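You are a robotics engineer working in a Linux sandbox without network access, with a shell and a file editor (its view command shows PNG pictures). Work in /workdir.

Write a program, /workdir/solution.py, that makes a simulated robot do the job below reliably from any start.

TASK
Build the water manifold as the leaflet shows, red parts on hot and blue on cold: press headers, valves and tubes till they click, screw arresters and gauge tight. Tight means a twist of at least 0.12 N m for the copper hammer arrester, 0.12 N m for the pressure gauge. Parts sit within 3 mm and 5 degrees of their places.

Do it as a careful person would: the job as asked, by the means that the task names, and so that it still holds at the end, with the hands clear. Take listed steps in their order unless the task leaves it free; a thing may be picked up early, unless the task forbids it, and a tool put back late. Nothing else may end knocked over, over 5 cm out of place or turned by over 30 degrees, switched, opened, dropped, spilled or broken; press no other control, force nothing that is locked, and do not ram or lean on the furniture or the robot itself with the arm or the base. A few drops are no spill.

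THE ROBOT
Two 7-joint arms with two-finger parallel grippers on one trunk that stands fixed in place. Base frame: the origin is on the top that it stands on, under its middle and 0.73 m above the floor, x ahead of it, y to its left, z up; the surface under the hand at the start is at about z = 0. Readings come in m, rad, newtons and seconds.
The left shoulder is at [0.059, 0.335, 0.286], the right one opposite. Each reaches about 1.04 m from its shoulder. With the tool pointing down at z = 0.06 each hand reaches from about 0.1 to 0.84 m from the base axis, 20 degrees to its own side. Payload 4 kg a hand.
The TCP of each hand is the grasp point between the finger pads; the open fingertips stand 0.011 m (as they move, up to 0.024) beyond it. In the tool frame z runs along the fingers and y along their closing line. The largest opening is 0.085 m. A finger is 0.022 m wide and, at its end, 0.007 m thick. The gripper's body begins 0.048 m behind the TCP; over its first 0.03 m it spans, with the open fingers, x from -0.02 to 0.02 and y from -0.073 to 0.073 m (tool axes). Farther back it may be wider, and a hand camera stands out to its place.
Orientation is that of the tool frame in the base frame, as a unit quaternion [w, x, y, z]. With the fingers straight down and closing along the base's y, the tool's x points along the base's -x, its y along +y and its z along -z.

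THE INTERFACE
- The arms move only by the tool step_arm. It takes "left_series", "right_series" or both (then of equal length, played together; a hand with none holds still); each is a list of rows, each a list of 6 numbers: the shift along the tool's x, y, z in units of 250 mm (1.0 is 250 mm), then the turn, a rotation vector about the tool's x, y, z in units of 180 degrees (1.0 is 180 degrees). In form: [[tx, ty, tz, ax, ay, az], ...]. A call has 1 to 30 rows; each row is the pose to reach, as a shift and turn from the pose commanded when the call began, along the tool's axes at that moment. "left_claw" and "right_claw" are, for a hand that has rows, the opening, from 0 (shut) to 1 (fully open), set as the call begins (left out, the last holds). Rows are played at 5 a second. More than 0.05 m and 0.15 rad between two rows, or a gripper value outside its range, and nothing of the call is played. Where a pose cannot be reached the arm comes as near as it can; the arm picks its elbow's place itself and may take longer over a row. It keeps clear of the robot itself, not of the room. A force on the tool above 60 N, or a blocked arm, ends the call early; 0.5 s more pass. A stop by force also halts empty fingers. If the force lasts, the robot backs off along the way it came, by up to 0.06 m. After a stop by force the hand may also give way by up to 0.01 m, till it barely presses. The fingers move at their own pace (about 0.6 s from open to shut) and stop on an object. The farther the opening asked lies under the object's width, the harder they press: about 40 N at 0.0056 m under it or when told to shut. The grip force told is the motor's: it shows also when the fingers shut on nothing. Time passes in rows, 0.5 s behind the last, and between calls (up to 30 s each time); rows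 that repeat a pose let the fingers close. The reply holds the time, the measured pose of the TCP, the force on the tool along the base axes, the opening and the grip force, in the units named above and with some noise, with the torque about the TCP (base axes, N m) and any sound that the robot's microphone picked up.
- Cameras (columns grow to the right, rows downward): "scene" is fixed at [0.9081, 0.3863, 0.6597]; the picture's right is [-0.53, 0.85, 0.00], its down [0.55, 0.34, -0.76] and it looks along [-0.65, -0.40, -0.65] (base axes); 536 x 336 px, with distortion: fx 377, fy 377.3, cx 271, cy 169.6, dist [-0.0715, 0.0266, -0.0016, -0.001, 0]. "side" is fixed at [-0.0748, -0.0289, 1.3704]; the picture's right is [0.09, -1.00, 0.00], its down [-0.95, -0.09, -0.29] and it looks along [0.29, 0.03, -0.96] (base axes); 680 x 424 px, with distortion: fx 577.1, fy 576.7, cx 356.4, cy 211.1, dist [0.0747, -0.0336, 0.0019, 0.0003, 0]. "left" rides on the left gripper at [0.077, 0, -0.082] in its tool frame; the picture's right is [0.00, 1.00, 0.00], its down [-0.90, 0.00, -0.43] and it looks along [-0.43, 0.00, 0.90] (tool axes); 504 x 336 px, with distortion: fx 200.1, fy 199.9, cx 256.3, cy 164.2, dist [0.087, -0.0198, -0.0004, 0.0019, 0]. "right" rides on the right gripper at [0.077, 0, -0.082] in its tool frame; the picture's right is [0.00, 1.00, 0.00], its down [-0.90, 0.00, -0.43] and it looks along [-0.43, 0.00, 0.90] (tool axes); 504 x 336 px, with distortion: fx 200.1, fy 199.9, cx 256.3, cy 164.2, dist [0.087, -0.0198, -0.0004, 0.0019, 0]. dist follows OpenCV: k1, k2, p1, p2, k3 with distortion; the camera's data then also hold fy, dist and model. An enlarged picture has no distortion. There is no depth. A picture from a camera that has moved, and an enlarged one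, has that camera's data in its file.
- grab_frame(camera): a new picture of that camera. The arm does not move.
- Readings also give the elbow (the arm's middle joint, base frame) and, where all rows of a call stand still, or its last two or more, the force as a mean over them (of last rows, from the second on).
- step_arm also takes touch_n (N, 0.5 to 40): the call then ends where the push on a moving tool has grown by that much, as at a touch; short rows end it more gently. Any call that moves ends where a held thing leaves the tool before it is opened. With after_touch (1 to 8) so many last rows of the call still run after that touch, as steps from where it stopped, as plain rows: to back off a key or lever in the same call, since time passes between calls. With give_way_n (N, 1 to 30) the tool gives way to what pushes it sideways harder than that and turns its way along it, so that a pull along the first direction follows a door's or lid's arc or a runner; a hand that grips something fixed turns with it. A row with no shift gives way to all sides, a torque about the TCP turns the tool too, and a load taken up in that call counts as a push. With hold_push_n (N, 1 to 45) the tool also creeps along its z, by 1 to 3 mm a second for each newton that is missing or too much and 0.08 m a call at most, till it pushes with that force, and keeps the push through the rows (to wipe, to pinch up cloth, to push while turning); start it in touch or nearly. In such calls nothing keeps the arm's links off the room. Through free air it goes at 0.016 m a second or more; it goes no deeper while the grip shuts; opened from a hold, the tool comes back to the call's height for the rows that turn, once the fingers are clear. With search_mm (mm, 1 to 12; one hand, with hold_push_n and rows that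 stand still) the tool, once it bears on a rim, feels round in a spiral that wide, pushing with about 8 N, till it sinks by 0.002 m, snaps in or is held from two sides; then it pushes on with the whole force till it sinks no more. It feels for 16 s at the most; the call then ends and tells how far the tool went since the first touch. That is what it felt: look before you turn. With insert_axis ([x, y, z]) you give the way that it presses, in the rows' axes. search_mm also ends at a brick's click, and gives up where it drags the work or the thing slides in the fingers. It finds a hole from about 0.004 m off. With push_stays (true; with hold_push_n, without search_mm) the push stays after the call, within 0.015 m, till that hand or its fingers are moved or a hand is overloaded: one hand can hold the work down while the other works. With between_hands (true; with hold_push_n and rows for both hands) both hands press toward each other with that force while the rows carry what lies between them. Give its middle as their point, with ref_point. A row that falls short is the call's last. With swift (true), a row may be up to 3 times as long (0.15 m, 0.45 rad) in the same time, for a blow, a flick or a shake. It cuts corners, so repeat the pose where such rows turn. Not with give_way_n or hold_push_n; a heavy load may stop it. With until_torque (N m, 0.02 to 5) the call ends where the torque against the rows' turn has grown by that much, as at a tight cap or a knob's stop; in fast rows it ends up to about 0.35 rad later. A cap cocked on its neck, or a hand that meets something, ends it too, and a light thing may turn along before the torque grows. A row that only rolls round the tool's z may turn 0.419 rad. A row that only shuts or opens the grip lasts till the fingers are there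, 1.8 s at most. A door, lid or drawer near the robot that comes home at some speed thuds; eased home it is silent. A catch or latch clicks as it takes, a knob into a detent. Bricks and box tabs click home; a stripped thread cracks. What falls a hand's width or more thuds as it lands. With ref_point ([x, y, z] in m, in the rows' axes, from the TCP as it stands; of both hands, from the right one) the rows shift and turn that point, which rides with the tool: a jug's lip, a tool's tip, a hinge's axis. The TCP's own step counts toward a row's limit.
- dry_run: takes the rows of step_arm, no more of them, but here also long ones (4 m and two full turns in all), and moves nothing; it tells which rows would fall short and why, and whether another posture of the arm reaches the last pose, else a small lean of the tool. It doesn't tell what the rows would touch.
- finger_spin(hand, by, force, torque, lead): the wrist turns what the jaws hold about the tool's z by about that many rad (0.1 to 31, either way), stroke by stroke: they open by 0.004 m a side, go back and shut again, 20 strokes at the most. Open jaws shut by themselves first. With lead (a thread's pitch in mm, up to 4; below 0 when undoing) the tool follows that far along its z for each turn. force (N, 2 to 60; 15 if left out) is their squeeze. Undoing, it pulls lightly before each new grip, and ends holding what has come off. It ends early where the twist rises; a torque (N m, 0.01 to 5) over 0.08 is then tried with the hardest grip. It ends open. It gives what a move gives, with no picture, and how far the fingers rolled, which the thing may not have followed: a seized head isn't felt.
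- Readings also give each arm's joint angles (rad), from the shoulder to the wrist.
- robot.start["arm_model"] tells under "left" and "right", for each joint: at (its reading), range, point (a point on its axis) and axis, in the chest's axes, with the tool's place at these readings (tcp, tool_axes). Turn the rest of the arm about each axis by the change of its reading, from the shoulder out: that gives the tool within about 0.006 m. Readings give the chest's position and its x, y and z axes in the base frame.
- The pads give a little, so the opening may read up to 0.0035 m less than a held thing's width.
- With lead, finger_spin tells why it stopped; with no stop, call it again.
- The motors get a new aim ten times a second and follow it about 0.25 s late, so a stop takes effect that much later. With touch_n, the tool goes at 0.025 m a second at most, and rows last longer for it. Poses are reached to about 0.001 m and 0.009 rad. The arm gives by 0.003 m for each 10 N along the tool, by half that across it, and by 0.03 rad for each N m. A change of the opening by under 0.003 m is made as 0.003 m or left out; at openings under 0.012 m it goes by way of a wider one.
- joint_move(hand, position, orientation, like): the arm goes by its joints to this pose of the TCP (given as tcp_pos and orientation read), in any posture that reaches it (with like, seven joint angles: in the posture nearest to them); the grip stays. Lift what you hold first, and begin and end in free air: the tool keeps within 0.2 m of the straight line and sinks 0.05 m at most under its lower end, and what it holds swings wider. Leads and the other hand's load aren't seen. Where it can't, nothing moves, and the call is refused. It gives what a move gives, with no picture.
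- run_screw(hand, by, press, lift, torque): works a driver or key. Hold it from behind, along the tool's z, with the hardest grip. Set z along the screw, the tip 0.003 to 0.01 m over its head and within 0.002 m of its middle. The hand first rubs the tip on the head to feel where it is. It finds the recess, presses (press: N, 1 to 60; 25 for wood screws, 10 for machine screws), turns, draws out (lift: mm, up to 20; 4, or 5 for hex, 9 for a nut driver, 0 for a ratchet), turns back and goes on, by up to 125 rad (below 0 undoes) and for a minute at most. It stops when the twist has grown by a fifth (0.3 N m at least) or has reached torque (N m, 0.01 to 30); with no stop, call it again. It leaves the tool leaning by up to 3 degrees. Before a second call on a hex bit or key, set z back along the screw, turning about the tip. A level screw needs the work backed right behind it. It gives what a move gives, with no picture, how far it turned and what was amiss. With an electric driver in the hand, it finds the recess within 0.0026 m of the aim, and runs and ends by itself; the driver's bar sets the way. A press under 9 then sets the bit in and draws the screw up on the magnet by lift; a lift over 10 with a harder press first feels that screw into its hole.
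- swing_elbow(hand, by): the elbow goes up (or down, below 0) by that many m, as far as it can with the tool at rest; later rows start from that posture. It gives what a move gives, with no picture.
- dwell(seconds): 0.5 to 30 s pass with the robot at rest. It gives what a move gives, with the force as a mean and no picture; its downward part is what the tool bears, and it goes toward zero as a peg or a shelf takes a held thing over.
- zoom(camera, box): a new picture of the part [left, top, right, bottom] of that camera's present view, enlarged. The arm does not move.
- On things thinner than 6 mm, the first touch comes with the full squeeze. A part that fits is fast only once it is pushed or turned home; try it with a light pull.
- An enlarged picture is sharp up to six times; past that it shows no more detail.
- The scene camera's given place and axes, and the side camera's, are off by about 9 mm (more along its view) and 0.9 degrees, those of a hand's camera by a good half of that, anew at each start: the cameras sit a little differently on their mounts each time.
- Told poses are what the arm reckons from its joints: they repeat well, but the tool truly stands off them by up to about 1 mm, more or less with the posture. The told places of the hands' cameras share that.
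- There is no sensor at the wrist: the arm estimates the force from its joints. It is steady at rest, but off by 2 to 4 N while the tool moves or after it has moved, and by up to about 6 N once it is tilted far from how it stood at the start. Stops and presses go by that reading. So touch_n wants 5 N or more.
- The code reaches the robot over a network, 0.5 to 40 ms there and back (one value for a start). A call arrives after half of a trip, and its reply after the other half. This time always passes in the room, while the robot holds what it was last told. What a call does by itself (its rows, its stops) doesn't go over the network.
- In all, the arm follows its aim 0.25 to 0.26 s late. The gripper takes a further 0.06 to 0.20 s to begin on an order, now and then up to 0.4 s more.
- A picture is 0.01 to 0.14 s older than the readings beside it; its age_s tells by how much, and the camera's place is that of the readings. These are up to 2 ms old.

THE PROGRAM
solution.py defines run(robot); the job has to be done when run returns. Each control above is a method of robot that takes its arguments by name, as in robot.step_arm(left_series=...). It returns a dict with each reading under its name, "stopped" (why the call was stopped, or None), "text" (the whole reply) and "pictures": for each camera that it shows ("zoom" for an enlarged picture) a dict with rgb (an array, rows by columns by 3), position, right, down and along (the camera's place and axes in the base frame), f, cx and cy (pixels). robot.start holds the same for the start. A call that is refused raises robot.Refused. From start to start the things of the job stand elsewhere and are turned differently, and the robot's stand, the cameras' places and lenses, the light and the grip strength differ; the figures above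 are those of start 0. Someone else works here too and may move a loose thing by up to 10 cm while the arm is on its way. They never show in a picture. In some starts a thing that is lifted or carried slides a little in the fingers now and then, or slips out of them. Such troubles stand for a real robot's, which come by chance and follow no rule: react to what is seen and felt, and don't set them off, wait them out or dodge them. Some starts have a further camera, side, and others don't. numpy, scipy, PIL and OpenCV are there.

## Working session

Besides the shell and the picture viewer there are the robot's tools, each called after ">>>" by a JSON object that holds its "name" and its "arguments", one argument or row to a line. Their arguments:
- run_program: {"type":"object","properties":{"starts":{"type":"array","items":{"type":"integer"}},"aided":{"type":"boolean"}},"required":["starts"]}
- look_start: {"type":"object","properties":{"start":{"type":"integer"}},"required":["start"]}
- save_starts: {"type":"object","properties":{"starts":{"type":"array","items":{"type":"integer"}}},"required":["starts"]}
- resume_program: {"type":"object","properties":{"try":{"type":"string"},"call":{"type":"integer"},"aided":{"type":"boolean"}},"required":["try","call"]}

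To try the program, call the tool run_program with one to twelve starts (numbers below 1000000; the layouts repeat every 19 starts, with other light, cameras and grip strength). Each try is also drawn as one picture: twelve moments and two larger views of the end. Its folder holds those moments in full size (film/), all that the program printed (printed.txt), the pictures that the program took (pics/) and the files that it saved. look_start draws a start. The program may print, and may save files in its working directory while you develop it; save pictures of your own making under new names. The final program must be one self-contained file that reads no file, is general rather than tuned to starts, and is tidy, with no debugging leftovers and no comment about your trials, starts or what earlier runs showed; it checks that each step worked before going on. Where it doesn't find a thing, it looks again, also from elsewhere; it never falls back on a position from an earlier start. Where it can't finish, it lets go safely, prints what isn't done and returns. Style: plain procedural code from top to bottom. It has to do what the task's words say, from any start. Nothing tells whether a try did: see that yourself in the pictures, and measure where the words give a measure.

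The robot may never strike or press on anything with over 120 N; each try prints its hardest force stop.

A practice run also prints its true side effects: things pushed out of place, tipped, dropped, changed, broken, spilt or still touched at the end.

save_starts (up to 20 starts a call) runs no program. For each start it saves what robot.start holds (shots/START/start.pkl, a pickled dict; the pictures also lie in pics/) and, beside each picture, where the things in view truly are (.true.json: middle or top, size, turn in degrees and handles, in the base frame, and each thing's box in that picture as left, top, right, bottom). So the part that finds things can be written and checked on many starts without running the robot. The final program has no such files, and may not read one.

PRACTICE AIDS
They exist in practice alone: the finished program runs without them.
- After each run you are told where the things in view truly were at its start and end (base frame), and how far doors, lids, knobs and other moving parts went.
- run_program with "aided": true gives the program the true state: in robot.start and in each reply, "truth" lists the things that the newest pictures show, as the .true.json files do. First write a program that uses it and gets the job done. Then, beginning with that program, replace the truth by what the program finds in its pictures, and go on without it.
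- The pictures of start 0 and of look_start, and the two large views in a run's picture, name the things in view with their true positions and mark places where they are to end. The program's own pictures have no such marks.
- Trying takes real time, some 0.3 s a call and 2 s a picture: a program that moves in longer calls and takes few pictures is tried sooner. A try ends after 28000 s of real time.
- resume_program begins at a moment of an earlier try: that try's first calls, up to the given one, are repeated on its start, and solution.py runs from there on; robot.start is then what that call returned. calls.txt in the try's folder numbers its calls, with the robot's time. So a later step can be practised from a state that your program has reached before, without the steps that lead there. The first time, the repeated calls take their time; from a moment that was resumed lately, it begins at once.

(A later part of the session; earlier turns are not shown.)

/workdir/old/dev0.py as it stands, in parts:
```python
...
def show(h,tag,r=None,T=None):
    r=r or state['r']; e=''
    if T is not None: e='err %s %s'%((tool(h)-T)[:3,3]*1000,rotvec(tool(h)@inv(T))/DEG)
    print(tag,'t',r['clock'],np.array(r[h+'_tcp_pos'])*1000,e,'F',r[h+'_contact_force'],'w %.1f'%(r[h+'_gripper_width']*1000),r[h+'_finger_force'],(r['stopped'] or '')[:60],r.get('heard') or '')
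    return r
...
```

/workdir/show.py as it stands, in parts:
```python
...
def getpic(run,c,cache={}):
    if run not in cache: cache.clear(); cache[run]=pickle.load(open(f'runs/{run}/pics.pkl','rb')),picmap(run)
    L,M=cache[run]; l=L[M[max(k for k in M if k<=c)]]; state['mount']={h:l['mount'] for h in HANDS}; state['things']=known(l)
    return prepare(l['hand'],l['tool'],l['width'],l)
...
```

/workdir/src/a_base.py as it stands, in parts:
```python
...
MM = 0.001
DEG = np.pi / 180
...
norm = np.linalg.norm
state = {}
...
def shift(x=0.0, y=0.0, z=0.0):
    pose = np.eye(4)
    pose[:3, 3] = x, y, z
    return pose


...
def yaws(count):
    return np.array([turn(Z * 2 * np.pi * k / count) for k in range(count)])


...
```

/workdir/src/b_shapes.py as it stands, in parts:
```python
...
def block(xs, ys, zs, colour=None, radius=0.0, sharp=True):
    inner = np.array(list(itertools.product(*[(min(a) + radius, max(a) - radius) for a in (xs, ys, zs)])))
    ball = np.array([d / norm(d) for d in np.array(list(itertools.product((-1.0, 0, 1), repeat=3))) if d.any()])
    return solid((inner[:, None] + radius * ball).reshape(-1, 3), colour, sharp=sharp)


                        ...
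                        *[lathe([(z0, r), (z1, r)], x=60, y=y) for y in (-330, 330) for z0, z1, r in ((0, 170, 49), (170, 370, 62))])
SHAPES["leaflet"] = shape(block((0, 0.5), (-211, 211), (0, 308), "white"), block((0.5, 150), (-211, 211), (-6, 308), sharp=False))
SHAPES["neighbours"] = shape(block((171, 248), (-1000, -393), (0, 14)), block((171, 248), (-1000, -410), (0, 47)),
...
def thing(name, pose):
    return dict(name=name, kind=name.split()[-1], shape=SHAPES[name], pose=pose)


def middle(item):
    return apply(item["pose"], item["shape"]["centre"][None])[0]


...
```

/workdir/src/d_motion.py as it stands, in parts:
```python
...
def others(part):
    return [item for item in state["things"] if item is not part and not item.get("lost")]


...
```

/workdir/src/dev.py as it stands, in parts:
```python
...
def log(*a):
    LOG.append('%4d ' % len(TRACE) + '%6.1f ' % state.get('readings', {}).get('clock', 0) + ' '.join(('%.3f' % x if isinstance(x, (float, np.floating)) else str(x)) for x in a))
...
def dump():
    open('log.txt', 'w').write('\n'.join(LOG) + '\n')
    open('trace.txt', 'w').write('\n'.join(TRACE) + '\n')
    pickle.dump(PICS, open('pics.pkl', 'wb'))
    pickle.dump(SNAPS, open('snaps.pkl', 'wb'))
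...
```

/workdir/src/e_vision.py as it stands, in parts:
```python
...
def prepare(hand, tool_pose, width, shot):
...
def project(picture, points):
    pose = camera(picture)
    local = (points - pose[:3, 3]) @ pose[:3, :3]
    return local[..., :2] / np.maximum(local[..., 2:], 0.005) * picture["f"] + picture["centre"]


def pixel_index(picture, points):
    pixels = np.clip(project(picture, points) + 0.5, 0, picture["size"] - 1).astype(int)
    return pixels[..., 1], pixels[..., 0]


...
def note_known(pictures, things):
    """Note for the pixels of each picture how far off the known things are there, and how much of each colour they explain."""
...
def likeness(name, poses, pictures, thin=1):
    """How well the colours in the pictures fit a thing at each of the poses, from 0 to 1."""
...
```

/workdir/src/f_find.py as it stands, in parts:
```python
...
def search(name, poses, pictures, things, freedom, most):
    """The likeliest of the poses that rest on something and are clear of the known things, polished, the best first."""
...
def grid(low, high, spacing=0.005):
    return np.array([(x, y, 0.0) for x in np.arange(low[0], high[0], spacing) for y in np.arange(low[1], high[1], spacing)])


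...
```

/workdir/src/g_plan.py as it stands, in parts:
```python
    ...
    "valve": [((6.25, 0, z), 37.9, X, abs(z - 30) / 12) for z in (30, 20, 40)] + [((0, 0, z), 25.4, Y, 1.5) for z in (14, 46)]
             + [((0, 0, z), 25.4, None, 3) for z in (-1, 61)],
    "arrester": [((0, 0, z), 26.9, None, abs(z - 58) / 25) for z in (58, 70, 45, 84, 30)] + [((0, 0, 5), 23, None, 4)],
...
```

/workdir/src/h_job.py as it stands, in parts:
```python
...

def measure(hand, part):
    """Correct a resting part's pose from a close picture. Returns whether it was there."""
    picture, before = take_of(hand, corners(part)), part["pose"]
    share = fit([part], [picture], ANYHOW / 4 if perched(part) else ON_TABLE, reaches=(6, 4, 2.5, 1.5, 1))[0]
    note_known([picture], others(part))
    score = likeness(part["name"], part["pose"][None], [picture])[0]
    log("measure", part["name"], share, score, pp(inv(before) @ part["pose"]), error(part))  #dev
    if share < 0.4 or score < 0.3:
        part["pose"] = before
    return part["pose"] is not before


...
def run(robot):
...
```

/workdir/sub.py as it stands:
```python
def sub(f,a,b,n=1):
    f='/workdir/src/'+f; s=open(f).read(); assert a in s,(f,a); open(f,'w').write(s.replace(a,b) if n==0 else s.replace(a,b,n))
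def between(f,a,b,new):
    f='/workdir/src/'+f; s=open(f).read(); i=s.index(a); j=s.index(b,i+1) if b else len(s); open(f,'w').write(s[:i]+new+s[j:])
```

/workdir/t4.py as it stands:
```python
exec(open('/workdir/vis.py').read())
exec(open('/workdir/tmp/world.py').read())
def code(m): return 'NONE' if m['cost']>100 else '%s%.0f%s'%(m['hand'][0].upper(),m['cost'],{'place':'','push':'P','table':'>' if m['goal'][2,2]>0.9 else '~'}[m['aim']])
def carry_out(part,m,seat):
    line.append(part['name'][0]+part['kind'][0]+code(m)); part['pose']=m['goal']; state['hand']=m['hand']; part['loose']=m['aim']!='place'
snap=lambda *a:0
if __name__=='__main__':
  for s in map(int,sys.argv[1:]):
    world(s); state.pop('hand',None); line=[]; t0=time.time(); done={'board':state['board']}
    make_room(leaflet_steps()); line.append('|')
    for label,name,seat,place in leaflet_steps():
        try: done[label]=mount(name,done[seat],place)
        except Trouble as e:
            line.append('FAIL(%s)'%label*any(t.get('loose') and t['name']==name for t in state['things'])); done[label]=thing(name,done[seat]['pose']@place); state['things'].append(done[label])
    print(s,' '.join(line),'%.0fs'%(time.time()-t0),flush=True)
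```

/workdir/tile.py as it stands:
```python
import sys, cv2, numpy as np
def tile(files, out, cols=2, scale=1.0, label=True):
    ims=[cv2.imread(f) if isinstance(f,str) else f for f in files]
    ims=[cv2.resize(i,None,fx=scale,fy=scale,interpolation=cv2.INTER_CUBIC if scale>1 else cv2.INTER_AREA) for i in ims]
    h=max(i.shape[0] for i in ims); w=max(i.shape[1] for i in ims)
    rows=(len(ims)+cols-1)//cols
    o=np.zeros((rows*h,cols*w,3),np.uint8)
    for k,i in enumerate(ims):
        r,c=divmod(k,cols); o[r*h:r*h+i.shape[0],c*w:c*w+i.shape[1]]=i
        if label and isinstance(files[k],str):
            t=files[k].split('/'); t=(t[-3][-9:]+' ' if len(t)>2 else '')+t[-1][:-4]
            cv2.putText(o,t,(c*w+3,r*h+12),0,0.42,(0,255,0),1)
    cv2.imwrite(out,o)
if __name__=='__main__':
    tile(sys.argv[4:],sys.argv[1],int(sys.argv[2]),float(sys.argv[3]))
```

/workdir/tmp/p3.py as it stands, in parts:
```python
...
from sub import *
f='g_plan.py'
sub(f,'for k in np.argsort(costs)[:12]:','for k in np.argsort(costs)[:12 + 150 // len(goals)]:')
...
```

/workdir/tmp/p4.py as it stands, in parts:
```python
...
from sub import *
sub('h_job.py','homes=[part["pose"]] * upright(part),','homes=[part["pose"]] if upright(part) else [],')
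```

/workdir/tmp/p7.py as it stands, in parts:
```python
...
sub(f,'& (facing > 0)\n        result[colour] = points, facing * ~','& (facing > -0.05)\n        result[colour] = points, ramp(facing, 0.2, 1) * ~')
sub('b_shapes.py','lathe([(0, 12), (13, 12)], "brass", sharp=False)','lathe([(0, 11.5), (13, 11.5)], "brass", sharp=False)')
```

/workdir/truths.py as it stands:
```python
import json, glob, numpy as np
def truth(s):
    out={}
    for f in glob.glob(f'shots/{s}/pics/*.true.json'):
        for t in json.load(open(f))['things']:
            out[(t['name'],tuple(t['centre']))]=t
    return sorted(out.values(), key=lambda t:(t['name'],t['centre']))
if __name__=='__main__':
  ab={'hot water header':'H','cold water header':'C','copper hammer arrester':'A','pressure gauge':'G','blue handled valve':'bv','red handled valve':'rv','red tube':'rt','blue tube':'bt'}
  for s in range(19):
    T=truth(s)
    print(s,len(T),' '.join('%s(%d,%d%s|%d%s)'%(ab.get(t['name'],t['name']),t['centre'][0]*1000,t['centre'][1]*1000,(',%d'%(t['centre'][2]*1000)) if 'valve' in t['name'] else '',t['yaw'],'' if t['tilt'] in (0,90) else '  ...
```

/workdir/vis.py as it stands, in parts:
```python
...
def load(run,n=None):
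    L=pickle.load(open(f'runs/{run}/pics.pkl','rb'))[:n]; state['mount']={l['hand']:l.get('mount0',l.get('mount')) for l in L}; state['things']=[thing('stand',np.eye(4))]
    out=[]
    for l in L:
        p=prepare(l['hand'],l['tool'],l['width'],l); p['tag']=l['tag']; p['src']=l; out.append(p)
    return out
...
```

```bash
cd /workdir && cat > tmp/q2.py <<'E'
import glob,re,collections,numpy as np
from scipy.spatial.transform import Rotation as R
T=collections.defaultdict(lambda:[0,0,0,0])
for f in sorted(glob.glob('runs/02[23]_*/log.txt')+glob.glob('runs/019_*/log.txt')):
    L=open(f).read().split('\n'); idx=[k for k,l in enumerate(L) if ' move ' in l]+[len(L)]
    for a,b in zip(idx,idx[1:]):
        w=L[a].split(); kind=[x for x in w if x in('valve','arrester','gauge','tube','header')][0]; aim=[x for x in w if x in('table','place','push')][0]
        g=[float(x) for x in re.findall(r'\(([^)]*)\)',L[a])[0].replace('|','').split()]; M=R.from_euler('ZYX',g[3:],degrees=True).as_matrix()
        roll=abs(np.degrees(np.arcsin(M[2,1]))); gr=[l for l in L[a:b] if ' grip ' in l and 'TROUBLE' not in l]; tr=[l for l in L[a:b] if 'TROUBLE' in l]
        if not gr: continue
        wd=float(re.search(r'grip [a-z ]+ ([\d.]+)',gr[0]).group(1))
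        key=(kind,aim,'w%d'%(round(wd/4)*4) if kind=='valve' else '', 'roll' if roll>5 and aim=='table' else '')
        T[key][0]+=1
        if tr: T[key][1 if 'slipped' in tr[0] else 2 if 'left the tool' in tr[0] else 3]+=1
for k in sorted(T): print(k,T[k])
E
python tmp/q2.py
```

```text
('arrester', 'place', '', '') [39, 0, 0, 0]
('arrester', 'table', '', '') [37, 0, 1, 0]
('arrester', 'table', '', 'roll') [8, 0, 0, 0]
('gauge', 'place', '', '') [22, 1, 0, 0]
('gauge', 'table', '', '') [3, 0, 0, 0]
('header', 'place', '', '') [44, 1, 1, 0]
('header', 'table', '', '') [7, 0, 0, 0]
('tube', 'place', '', '') [114, 0, 0, 0]
('valve', 'place', 'w24', '') [2, 0, 0, 0]
('valve', 'place', 'w36', '') [28, 0, 2, 0]
('valve', 'place', 'w40', '') [91, 1, 1, 0]
('valve', 'table', 'w0', 'roll') [1, 0, 0, 1]
('valve', 'table', 'w20', 'roll') [1, 0, 0, 1]
('valve', 'table', 'w24', '') [9, 0, 1, 0]
('valve', 'table', 'w24', 'roll') [10, 1, 0, 0]
('valve', 'table', 'w36', '') [41, 0, 3, 0]
('valve', 'table', 'w40', '') [108, 1, 3, 1]
('valve', 'table', 'w60', '') [12, 0, 0, 0]
```

```bash
cd /workdir && python - <<'E'
from sub import *
sub('b_shapes.py','block((0.5, 150), (-211, 211), (-6, 308), sharp=False)','block((0.5, 150), (-217, 217), (-6, 308), sharp=False)')
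sub('g_plan.py','[((0, 0, z), 25.4, None, 3) for z in (-1, 61)]','[((0, 0, z), 25.4, None, 5) for z in (-1, 61)]')
E
timeout 560 python t4.py 0 1 2 3 4 5 6 7 8 9 > tmp/a.txt 2>&1 & timeout 560 python t4.py 10 11 12 13 14 15 16 17 18 > tmp/b.txt 2>&1; wait; cat tmp/a.txt tmp/b.txt | sed -E 's/ (bt|rt)[LR][0-3]//g'
```

```text
0 | bhL1 rhL0 ggL0 aaL3> aaL0 aaR4> aaR0 bvR4> bvR1 bvL4> bvL0 bvR4> bvR1 rvR8~ rvR4> rvR2 rvL3> rvL0 rvL3> rvL0 23s
1 | bhL0 rhL1 ggL0 aaR3> aaR0 aaR2> aaR0 bvL8~ bvL3> bvL0 bvL8~ bvL2> bvL0 bvL8~ bvL3> bvL0 rvL3> rvL0 rvL7~ rvL2> rvL0 rvL9> rvL0 29s
2 | bhR1 rhR0 ggR0 aaR0 aaL6> aaL0 bvR3> bvR1 bvR3> bvR1 bvR4> bvL1 rvR11~ rvR3> rvR1 rvL3> rvL0 rvL2> rvL0 19s
3 | bhL0 rhL1 ggR1 aaR5> aaR0 aaR5> aaR0 bvR4> bvL1 bvL4> bvL0 bvL8~ bvL4> bvL1 rvL9~ rvL2> rvL0 rvR8~ rvR3> rvR2 rvL3> rvL0 26s
4 | bhL0 rhL7> rhL0 ggR1 aaR4> aaR0 aaL3> aaL0 bvR6> bvR0 bvR4> bvR1 bvL8~ bvL1> bvL0 rvL3> rvR3 rvR3> rvR1 rvR10~ rvR3> rvR0 22s
5 | bhL0 rhL4> rhL1 ggL0 aaL7> aaL0 aaL2> aaL0 bvL7~ bvL2> bvL0 bvL8~ bvL3> bvL1 bvR4> bvR1 rvR3> rvR0 rvR7~ rvR2> rvR1 rvR2> rvR1 28s
6 | bhR5 rhR0 ggR0 aaR7~ aaL3> aaL0 aaL3> aaR1 bvR10~ bvR2> bvR0 bvR3> bvL1 bvL8~ bvL3> bvL0 rvL3> rvR1 rvR7~ rvR3> rvR2 rvR2> rvR1 29s
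7 | bhL0 rhL0 ggL0 aaL7~ aaL2> aaL0 aaR3> aaR0 bvR5> bvR0 bvR7~ bvR3> bvL1 bvL8~ bvL1> bvL0 rvL4> rvR1 rvL3> rvL0 rvL3> rvL0 26s
8 | bhR3 rhR0 ggR0 aaR2> aaR0 aaL3> aaL0 bvL7~ bvL3> bvL1 bvR4> bvR1 bvR8~ bvR2> bvR1 rvR8~ rvL3> rvL0 rvL4> rvL0 rvR7> rvR1 25s
9 aaR13P | bhR0 rhR2 ggR0 aaR3> aaR0 aaR3> aaR0 bvR2> bvR1 bvR7~ bvL3> bvL1 bvL8~ bvL3> bvL0 rvL8~ rvL2> rvL0 rvR8~ rvR2> rvR1 rvR8> rvR0 38s
10 | bhR0 rhR1 ggL11> ggL0 aaL3> aaL0 aaL3> aaL0 bvL8~ bvL7~ bvL2> bvL0 bvL3> bvL0 bvR8~ bvR2> bvR0 rvL3> rvL0 rvR11~ rvR2> rvR1 rvL3> rvL0 28s
11 | bhR0 rhR12~ rhR4> rhL2 ggR1 aaL3> aaL0 aaR4> aaL1 bvL8~ bvL3> bvL1 bvL7~ bvR4> bvR1 bvR8> bvR0 rvL8> rvR1 rvR7~ rvR7~ rvR3> rvR0 rvR2> rvR0 31s
12 | bhL0 rhR1 ggR0 aaR2> aaR0 aaL4> aaL0 bvR4> bvL1 bvL3> bvL0 bvL3> bvL0 rvL8~ rvL3> rvL1 rvL6~ rvL2> rvL3 rvL2> rvL7 23s
13 | bhL0 rhL6> rhR2 ggR0 aaR11~ aaR2> aaR0 aaL4> aaL0 bvL7> bvL1 bvL3> bvL0 bvL8~ bvL2> bvL1 rvR9~ rvR3> rvR0 rvL3> rvL3  25s
14 | bhL0 rhL3 ggR1 aaR2> aaR0 aaR2> aaR0 bvL4> bvL1 bvL7~ bvL3> bvL1 bvL8~ bvL3> bvL0 rvR4> rvL1 rvL7~ rvL2> rvL0 rvL8~ rvL2> rvL0 28s
15 | bhL0 rhL4> rhL3 ggR2 aaR5> aaL1 aaL2> aaL1 bvL15P bvL6> bvL0 bvL8~ bvL2> bvL1 bvL3> bvL0 rvL7~ rvL4> rvL4 rvL2> rvL2 rvL3> rvL1 26s
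16 | bhL0 rhL0 ggL0 aaL2> aaL0 aaL3> aaL1 bvL4> bvL1 bvL9> bvL1 bvL4> bvL1 rvR9~ rvR4> rvL1 rvL8~ rvL2> rvL0 rvR9> rvL2 21s
17 | bhR0 rhR0 ggR0 aaR2> aaL1 aaL4> aaL0 bvL8~ bvL2> bvL0 bvL5> bvL0 bvL3> bvL0 rvR8~ rvR3> rvR0 rvR7~ rvR3> rvR1 rvR7~ rvR2> rvR0 31s
18 rvL16P | bhL0 rhL10 ggL0 aaR5> aaL1 aaL7~ aaL2> aaL1 bvL8> bvL0 bvL3> bvL1 bvL8~ bvL4> bvL0 rvL7~ rvL7~ rvL2> rvL4 rvL2> rvL2 rvL2> rvL1 29s
```

```bash
cd /workdir && cat > tmp/q2.py <<'E'
exec(open('/workdir/vis.py').read())
import re
for s in range(19):
    D=pickle.load(open(f'tmp/sv{s}.pkl','rb')); T=truth(s); bad=[]
    for n,p,_ in D['known']:
        k=n.split()[-1]
        if k in('valve','arrester','gauge','header'):
            m=middle(thing(n,p)); d=min(norm((m-t['centre'])[:2]) for t in T if k in t['name'])
            if d>0.004: bad.append((n,round(d*1000)))
    f=[g for g in (f'runs/023_start{s}',f'runs/022_start{s}',f'runs/019_start{s}') if os.path.exists(g)][0]
    L=open(f+'/log.txt').read().split('\n')
    big=[l[:110] for l in L if ' measure ' in l and (float(l.split('(')[0].split()[-2])<0.55 or max(abs(float(x)) for x in l.split('(')[1].split()[:3])>3.5)]
    print(s,bad,'surveys',sum(' survey ' in l for l in L),'min rating %.2f'%min(float(l.split('(')[0].split()[-1]) for l in L[:16] if ' found ' in l and 'again' not in l),'again',sum('found again' in l for l in L),'trouble',sum('TROUBLE' in l for l in L),*['\n    '+b for b in big])
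E
python tmp/q2.py
```

```text
0 [] surveys 1 min rating 0.52 again 0 trouble 0
1 [] surveys 1 min rating 0.58 again 0 trouble 0
2 [] surveys 1 min rating 0.53 again 0 trouble 0 
      91  190.0 measure gauge 0.447 0.625 (-0.2 -1.4 0.0 | 1.8 -0.0 -0.0) E[-1.4 -1.4 -0.0 y-177 t0 z[0, 48]]
3 [] surveys 1 min rating 0.62 again 0 trouble 0 
     327  922.9 measure red valve 0.894 0.930 (3.8 1.2 -0.5 | 0.0 -0.2 0.1) E[0.1 0.2 -0.3 y10 t90 z[-7, 28]]
4 [] surveys 2 min rating 0.42 again 0 trouble 0 
     170  377.3 measure gauge 0.539 0.573 (3.5 -0.6 0.0 | -11.2 0.0 0.0) E[1.2 -0.7 0.0 y130 t0 z[0, 48]] 
     206  538.8 measure arrester 0.949 0.689 (-0.0 5.6 -1.0 | 0.0 -0.0 -0.6) E[0.6 1.0 0.5 y-49 t90 z[-5, 32]] 
     506 1338.0 measure red valve 0.951 0.919 (4.3 1.3 0.3 | -0.0 -0.2 0.1) E[0.6 -0.4 -0.2 y90 t90 z[-7, 28]]
5 [] surveys 2 min rating 0.50 again 1 trouble 1 
     317  975.4 measure blue valve 0.937 0.892 (2.7 -6.2 -0.0 | 3.6 -0.0 -0.0) E[-0.0 0.1 -0.1 y-26 t0 z[0, 60]]
6 [] surveys 1 min rating 0.61 again 0 trouble 1 
      87  185.5 measure gauge 0.434 0.568 (-0.9 -1.0 0.0 | -5.7 0.0 -0.0) E[1.7 -2.5 -0.0 y-159 t0 z[0, 48]]
7 [] surveys 1 min rating 0.60 again 1 trouble 2
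8 [] surveys 1 min rating 0.51 again 1 trouble 1 
     182  616.6 measure blue valve 0.247 0.149 (-2.0 -0.6 0.4 | -0.0 1.1 -0.3) E[19.8 -9.7 -0.2 y35 t90 z[-7, 28]]
9 [] surveys 1 min rating 0.50 again 5 trouble 5 
     172  561.1 measure arrester 0.750 0.861 (-4.3 -0.0 -0.0 | -6.2 -0.0 0.0) E[0.1 -0.0 -0.2 y-177 t0 z[0, 100]] 
     601 1551.0 measure red valve 0.901 0.816 (0.8 3.6 -0.0 | -2.9 -0.0 -0.0) E[-0.8 -0.2 0.0 y-92 t0 z[0, 60]]
10 [] surveys 1 min rating 0.55 again 0 trouble 0 
      96  189.5 measure gauge 0.474 0.611 (-0.2 -2.7 0.0 | -7.2 0.0 0.0) E[-0.5 -2.9 -0.0 y-146 t0 z[0, 48]] 
     110  216.3 measure gauge 0.447 0.593 (-1.6 0.5 0.0 | -0.8 -0.0 -0.0) E[-1.2 -2.1 -0.1 y-139 t0 z[0, 48]] 
     198  597.2 measure arrester 0.935 0.934 (-0.0 7.2 -0.4 | 0.0 -0.0 -0.1) E[1.5 1.4 -0.7 y30 t90 z[-4, 31]]
11 [] surveys 1 min rating 0.53 again 1 trouble 0 
      47  109.6 measure blue header 0.393 0.203 (4.8 2.5 0.0 | -0.8 0.0 -0.0) E[-9.6 -40.6 -0.5 y-92 t0 z[0, 51]]
12 [] surveys 1 min rating 0.45 again 4 trouble 4
13 [('red valve', 196)] surveys 1 min rating 0.56 again 4 trouble 4 
     177  531.8 measure arrester 0.935 0.861 (0.0 -4.7 -0.4 | 0.0 0.0 0.3) E[-0.6 2.1 -0.6 y-130 t90 z[-4, 31]] 
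     523 1488.8 measure red valve 0.919 0.919 (0.4 4.8 -0.0 | -1.6 0.0 0.0) E[-0.3 0.8 -0.0 y-53 t0 z[0, 60]]
14 [] surveys 1 min rating 0.50 again 3 trouble 2 
      91  194.6 measure gauge 0.013 0.239 (-0.6 0.2 0.0 | 0.1 -0.0 -0.0) E[70.9 -32.7 3.0 y42 t63 z[-21, 62]]
15 [] surveys 1 min rating 0.57 again 0 trouble 0
16 [] surveys 1 min rating 0.59 again 0 trouble 0 
      93  187.8 measure gauge 0.539 0.603 (-1.7 1.0 0.0 | -8.0 -0.0 -0.0) E[1.5 1.5 0.0 y55 t0 z[0, 48]] 
     420 1130.8 measure red valve 0.918 0.845 (3.8 4.1 -0.0 | -4.2 0.0 0.0) E[-0.5 1.2 0.0 y-95 t0 z[0, 60]]
17 [] surveys 1 min rating 0.50 again 0 trouble 0 
     130  393.1 measure arrester 0.944 0.913 (0.0 -4.8 1.2 | -0.0 0.0 0.5) E[0.2 0.2 -0.5 y50 t90 z[-4, 31]]
18 [] surveys 1 min rating 0.62 again 0 trouble 0 
      56  159.1 measure red valve 0.962 0.835 (4.3 1.3 0.2 | -0.0 0.5 -0.2) E[1.0 -0.0 -0.2 y-11 t90 z[-7, 28]]
```

```bash
cd /workdir && cat show.py | head -30; awk '$1>=80 && $1<=114' runs/023_start14/log.txt | cut -c1-170; grep "found gauge" runs/023_start14/log.txt | head -1; sed -n 83,92p runs/023_start14/trace.txt | cut -c1-140; python - <<'E'
import subprocess,cv2,numpy as np
ims=[]
for r,c in (('023_start14',91),('022_start2',91),('022_start6',87),('023_start10',96),('023_start16',93),('023_start11',47)):
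    subprocess.run(['python','show.py',r,str(c)]); ims.append(cv2.resize(cv2.imread('tmp/o.png'),(504,336)))
cv2.imwrite('tmp/o.png',np.vstack([np.hstack(ims[:3]),np.hstack(ims[3:])]))
E
```

```text
"""show.py run call[r|c] .. : pictures taken at those calls with overlays of believed poses"""
exec(open('/workdir/vis.py').read())
def picmap(run): return {int(l.split()[0]):int(l.split()[-1]) for l in open(f'runs/{run}/trace.txt') if 'zoom pic' in l}
def known(l): return [dict(thing(n,T if h is None else l['tool']@inv(h)),**({} if h is None else dict(hold=h))) for n,T,h in l['known']]
def getpic(run,c,cache={}):
    if run not in cache: cache.clear(); cache[run]=pickle.load(open(f'runs/{run}/pics.pkl','rb')),picmap(run)
    L,M=cache[run]; l=L[M[max(k for k in M if k<=c)]]; state['mount']={h:l['mount'] for h in HANDS}; state['things']=known(l)
    return prepare(l['hand'],l['tool'],l['width'],l)
if __name__=='__main__':
  ims=[]
  for a in sys.argv[1:]:
    if '_' in a: run=a; continue
    p=getpic(run,int(a.rstrip('rc')))
    ims.append(draw(p,[] if a[-1] in 'rc' else [t for t in state['things'] if t['name'] not in('stand','leaflet','neighbours')],a[-1]=='c'))
  tile(ims,'tmp/o.png',2 if len(ims)<5 else 3,1.0 if len(ims)<5 else 0.85)
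  80  170.2 touch red header (0.2 -0.0 1.3 | -0.0 -0.2 -0.0)
  81  172.1 pressed 30 snap (241.6 15.2 61.3 | -90.0 0.1 -179.9) [-2.5  4.7 27.7]
  84  175.6 fastened red header True E[-0.3 -0.0 -0.5 y-90 t0 z[18, 69]]
  84  175.6 move gauge place right 0.880 (609.5 -278.9 49.3 | -101.4 0.0 -180.0) -> (327.7 -83.0 52.0 | 60.0 -0.0 0.0)
  91  194.6 measure gauge 0.013 0.239 (-0.6 0.2 0.0 | 0.1 -0.0 -0.0) E[70.9 -32.7 3.0 y42 t63 z[-21, 62]]
 100  207.2 found gauge 0.262 (686.4 -123.6 23.9 | 44.0 90.0 149.4) [  0.71   0.37 157.  ]
 100  207.2 found gauge 0.580 (559.7 -253.8 11.8 | 167.8 64.5 -1.9) [  0.79   0.74 416.  ]
 100  207.2 sightings [(np.float64(0.26), False, 'E[142.0 104.3 3.9 y31 t62 z[-19, 60]]'), (np.float64(0.58), True, 'E[0.4 1.0 2.1 y31 t62 z[-19, 60]]')]
 100  207.2 found again gauge True (559.7 -253.8 11.8 | 167.8 64.5 -1.9) E[0.4 1.0 2.1 y31 t62 z[-19, 60]]
 100  207.2 move gauge table right 1.849 (522.7 -247.2 41.1 | 169.9 14.5 180.0) -> (494.9 -292.9 -0.1 | 140.0 0.0 0.0)
 103  225.4 measure gauge 0.829 0.537 (2.8 -2.3 3.3 | 0.2 -6.3 -2.9) E[-2.3 2.5 3.3 y31 t62 z[-19, 60]]
 106  232.3 grip gauge 48.400 E[-2.3 1.5 3.3 y32 t62 z[-19, 60]]
 111  242.9 set down gauge 4.921
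 113  245.1 move gauge place right 0.146 (494.9 -292.9 49.3 | -145.0 0.0 -180.0) -> (327.7 -83.0 52.0 | -150.0 -0.0 -0.0)
  45   75.1 found gauge 0.500 (611.0 -278.9 -0.0 | 0.9 -0.0 -0.0) [  0.78   0.64 245.  ]
  83  174.1 step_a l {'left_claw': 0.518} (241.6 15.2 61.3 | -90.0 0.0 -179.8) F[0.3, -0.8, 1.0] w44.4  
  84  175.6 step_a l  (241.0 15.4 109.5 | -90.0 0.0 -179.8) F[-1.0, 0.0, 0.1] w44.4  
  85  180.0 joint_ l  (432.3 371.5 253.4 | -9.4 -0.9 179.0) F[0.6, -0.3, 0.9] w44.4  
  86  183.9 joint_ l  (175.2 622.5 403.4 | 68.9 0.1 -179.9) F[-0.4, 0.3, 0.1] w44.4  
  87  185.1 step_a r {'right_claw': 0.729} (175.2 -623.1 403.6 | -68.7 0.0 180.0) F[1.2, 0.2, -0.2] w62.0  
  88  186.4 step_a r  (172.7 -629.2 453.8 | -68.7 -0.2 180.0) F[0.9, -1.9, 0.9] w62.0  
  89  192.4 joint_ r  (609.6 -279.0 226.3 | -101.6 0.2 179.9) F[2.0, 0.7, 2.3] w62.5  
  90  194.6 step_a r  (609.4 -278.8 86.2 | -101.4 0.2 179.9) F[0.8, -0.2, 2.2] w62.5  
  91 zoom pic 32
  92  196.1 joint_ r  (638.8 -311.1 214.6 | -120.1 15.1 -179.9) F[0.3, 2.5, -1.2] w62.0  
```

View /workdir/tmp/o.png

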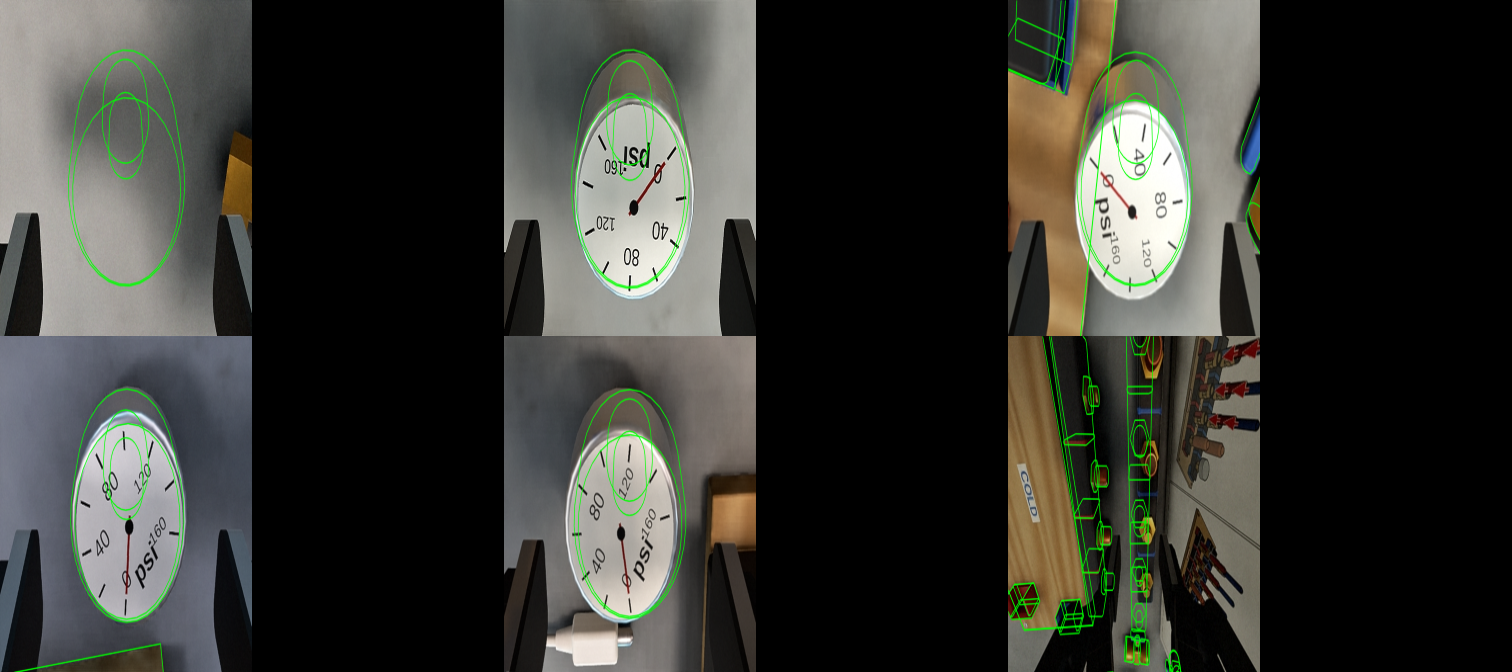

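```bash
cd /workdir && cat > tmp/q2.py <<'E'
exec(open('/workdir/show.py').read().split("if __name__")[0])
import re
G=[]
for run in sorted(glob.glob('runs/02[23]_*')+['runs/019_start0','runs/019_start4','runs/019_start15']):
    for l in open(run+'/log.txt'):
        if 'measure gauge' in l and ' t0 ' in l:
            c=int(l.split()[0]); p=getpic(run[5:],c); g=[t for t in state['things'] if t['name']=='gauge'][0]
            d=[float(x) for x in l.split('(')[1].split()[:3]]; e=[float(x) for x in l.split('E[')[1].split()[:2]]
            true=(g['pose']@shift(*np.array(d)*MM))[:3,3]-np.r_[e,0]*MM
            G.append(dict(run=run[5:],pic=dict(hand=p['hand'],tool=p['tool'],width=p['width'],rgb=p['raw'],f=p['f'],cx=p['cx'],cy=p['cy']),mount=state['mount'],known=[(t['name'],t['pose']) for t in state['things']],true=true))
pickle.dump(G,open('tmp/gauges.pkl','wb')); ims=[]
for g in G[:18]:
    state['mount']=g['mount']; p=prepare(g['pic']['hand'],g['pic']['tool'],g['pic']['width'],g['pic'])
    u=np.linspace(-0.032,0.032,192); a,b=np.meshgrid(u,u); T=g['pic']['tool']
    W=g['true']+0.048*Z+a[...,None]*T[:3,1]-b[...,None]*T[:3,0]; uv=project(p,W).astype(np.float32)
    im=cv2.remap(p['raw'][:,:,::-1].copy(),uv[...,0],uv[...,1],cv2.INTER_LINEAR)
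    for r in (22,24):
        for t in range(0,360,20): cv2.circle(im,(int(96+3*r*np.cos(t*DEG)),int(96+3*r*np.sin(t*DEG))),1,(0,200,0) if r==22 else (0,0,255),-1)
    ims.append(im)
tile(ims,'tmp/o.png',6,1.2); print(len(G))
E
python tmp/q2.py
```

```text
21
```

View /workdir/tmp/o.png

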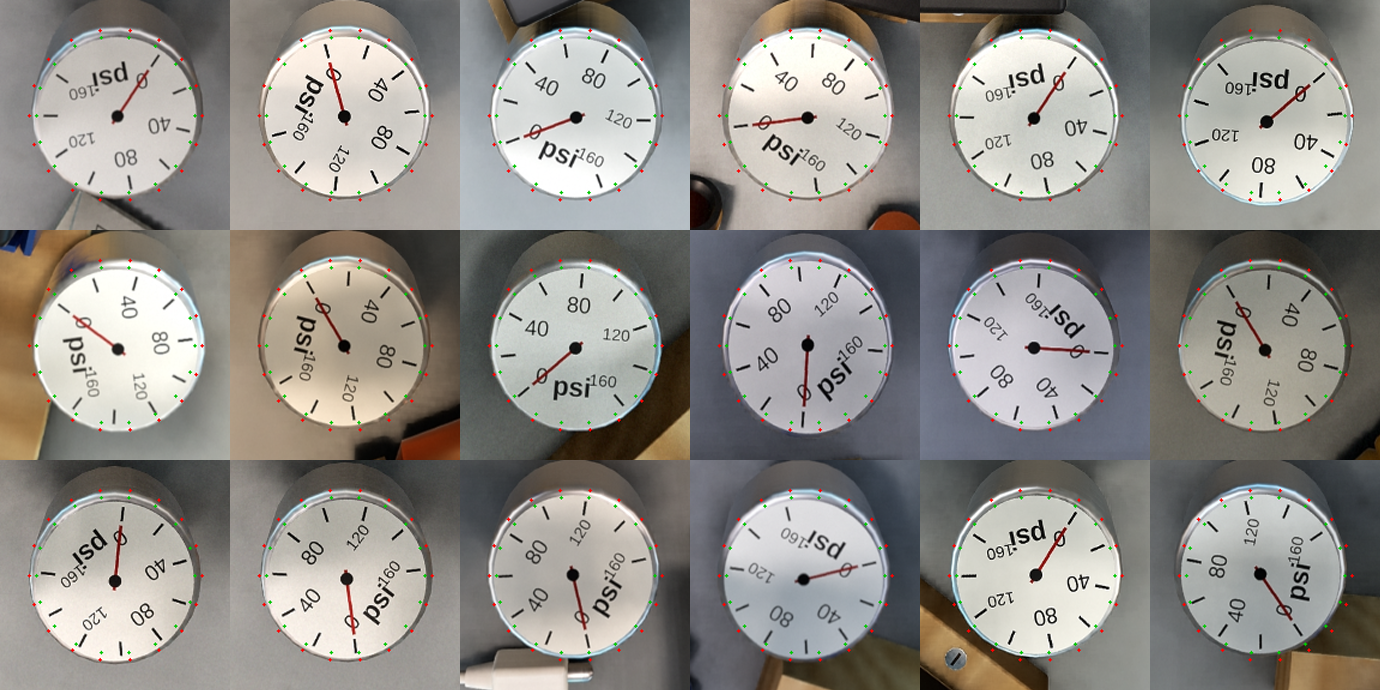

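```bash
cd /workdir && python - <<'E'
from sub import *
sub('h_job.py','def measure(hand, part):','''def centre_on_hub(gauge, picture):
    """The rim of the dial glints, so an upright gauge is placed by the black hub of its needle. Returns how dark that is."""
    offsets = grid((-0.007, -0.007), (0.007, 0.007), 0.0002)
    rings = (gauge["pose"][:3, 3] + 0.0485 * Z + offsets)[:, None] + 0.0014 * yaws(12)[:, :3, 0]
    brightness = picture["rgb"][..., 0][pixel_index(picture, rings)].mean(1)
    gauge["pose"] = shift(*offsets[brightness.argmin()]) @ gauge["pose"]
    return 1 - brightness.min() / (np.median(brightness) + 1)


def measure(hand, part):''')
E
cat > tmp/q2.py <<'E'
exec(open('/workdir/vis.py').read())
import collections
r=[]
for g in pickle.load(open('tmp/gauges.pkl','rb')):
    state['mount']=g['mount']; p=prepare(g['pic']['hand'],g['pic']['tool'],g['pic']['width'],g['pic']); state['things']=[thing(*k) for k in g['known']]
    it=[t for t in state['things'] if t['name']=='gauge'][0]; d=centre_on_hub(it,p); note_known([p],others(it))
    r.append('%s %.2f %.2f'%(((it['pose'][:3,3]-g['true'])[:2]*1000).round(1),d,likeness('gauge',it['pose'][None],[p])[0]))
print('; '.join(r))
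T=collections.defaultdict(list)
for f in glob.glob('runs/02[23]_*/log.txt')+glob.glob('runs/019_*/log.txt'):
    for l in open(f):
        if ' measure ' in l and 'E[' in l:
            w=l.split('(')[0].split(); e=[float(x) for x in l.split('E[')[1].split()[:3]]
            if norm(e)<6: T[w[-3],'t0' if ' t0 ' in l else 'lying'].append([float(w[-2]),float(w[-1])])
for k,v in sorted(T.items()): v=np.array(v); print(k,len(v),'share',np.percentile(v[:,0],[0,3,10,50]).round(2),'score',np.percentile(v[:,1],[0,3,10,50]).round(2),'product',np.percentile(v.prod(1),[0,3,10,50]).round(2))
E
python tmp/q2.py
```

```text
[-0.5  0.5] 0.75 0.58; [ 0.2 -0. ] 0.91 0.62; [-0.1  0.5] 0.86 0.59; [-0.9  0.2] 0.86 0.62; [0.3 0.6] 0.89 0.62; [ 0.6 -1.4] 0.92 0.64; [-0.7 -0.9] 0.74 0.55; [0.2 0. ] 0.87 0.64; [-0.2 -0.5] 0.83 0.54; [-0.8 -0. ] 0.89 0.62; [ 0.4 -0.4] 0.85 0.58; [0.8 0.7] 0.84 0.58; [1.1 0.7] 0.85 0.66; [0.3 0.8] 0.82 0.66; [-0.6  0.4] 0.88 0.62; [0.3 0.9] 0.77 0.65; [-0.1  0.4] 0.87 0.63; [ 1.5 -0.5] 0.91 0.63; [ 0.5 -0.2] 0.85 0.67; [1.1 1.1] 0.87 0.66; [-1.1  1.4] 0.86 0.60
('arrester', 'lying') 48 share [0.72 0.78 0.83 0.93] score [0.34 0.47 0.58 0.82] product [0.31 0.44 0.55 0.73]
('arrester', 't0') 39 share [0.73 0.75 0.78 0.87] score [0.41 0.47 0.58 0.72] product [0.36 0.4  0.48 0.59]
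('gauge', 'lying') 2 share [0.83 0.83 0.83 0.83] score [0.54 0.54 0.54 0.57] product [0.45 0.45 0.45 0.48]
('gauge', 't0') 23 share [0.43 0.44 0.45 0.7 ] score [0.43 0.48 0.53 0.62] product [0.25 0.26 0.28 0.41]
('header', 'lying') 7 share [0.7  0.71 0.71 0.8 ] score [0.69 0.69 0.7  0.78] product [0.49 0.5  0.52 0.6 ]
('header', 't0') 44 share [0.82 0.82 0.84 0.89] score [0.7  0.73 0.75 0.8 ] product [0.62 0.63 0.66 0.7 ]
('tube', 't0') 96 share [0.71 0.8  0.82 0.88] score [0.46 0.52 0.55 0.66] product [0.38 0.42 0.46 0.57]
('valve', 'lying') 188 share [0.64 0.81 0.86 0.9 ] score [0.55 0.67 0.77 0.9 ] product [0.48 0.57 0.67 0.8 ]
('valve', 't0') 141 share [0.76 0.83 0.85 0.9 ] score [0.41 0.47 0.56 0.86] product [0.35 0.4  0.47 0.78]
```

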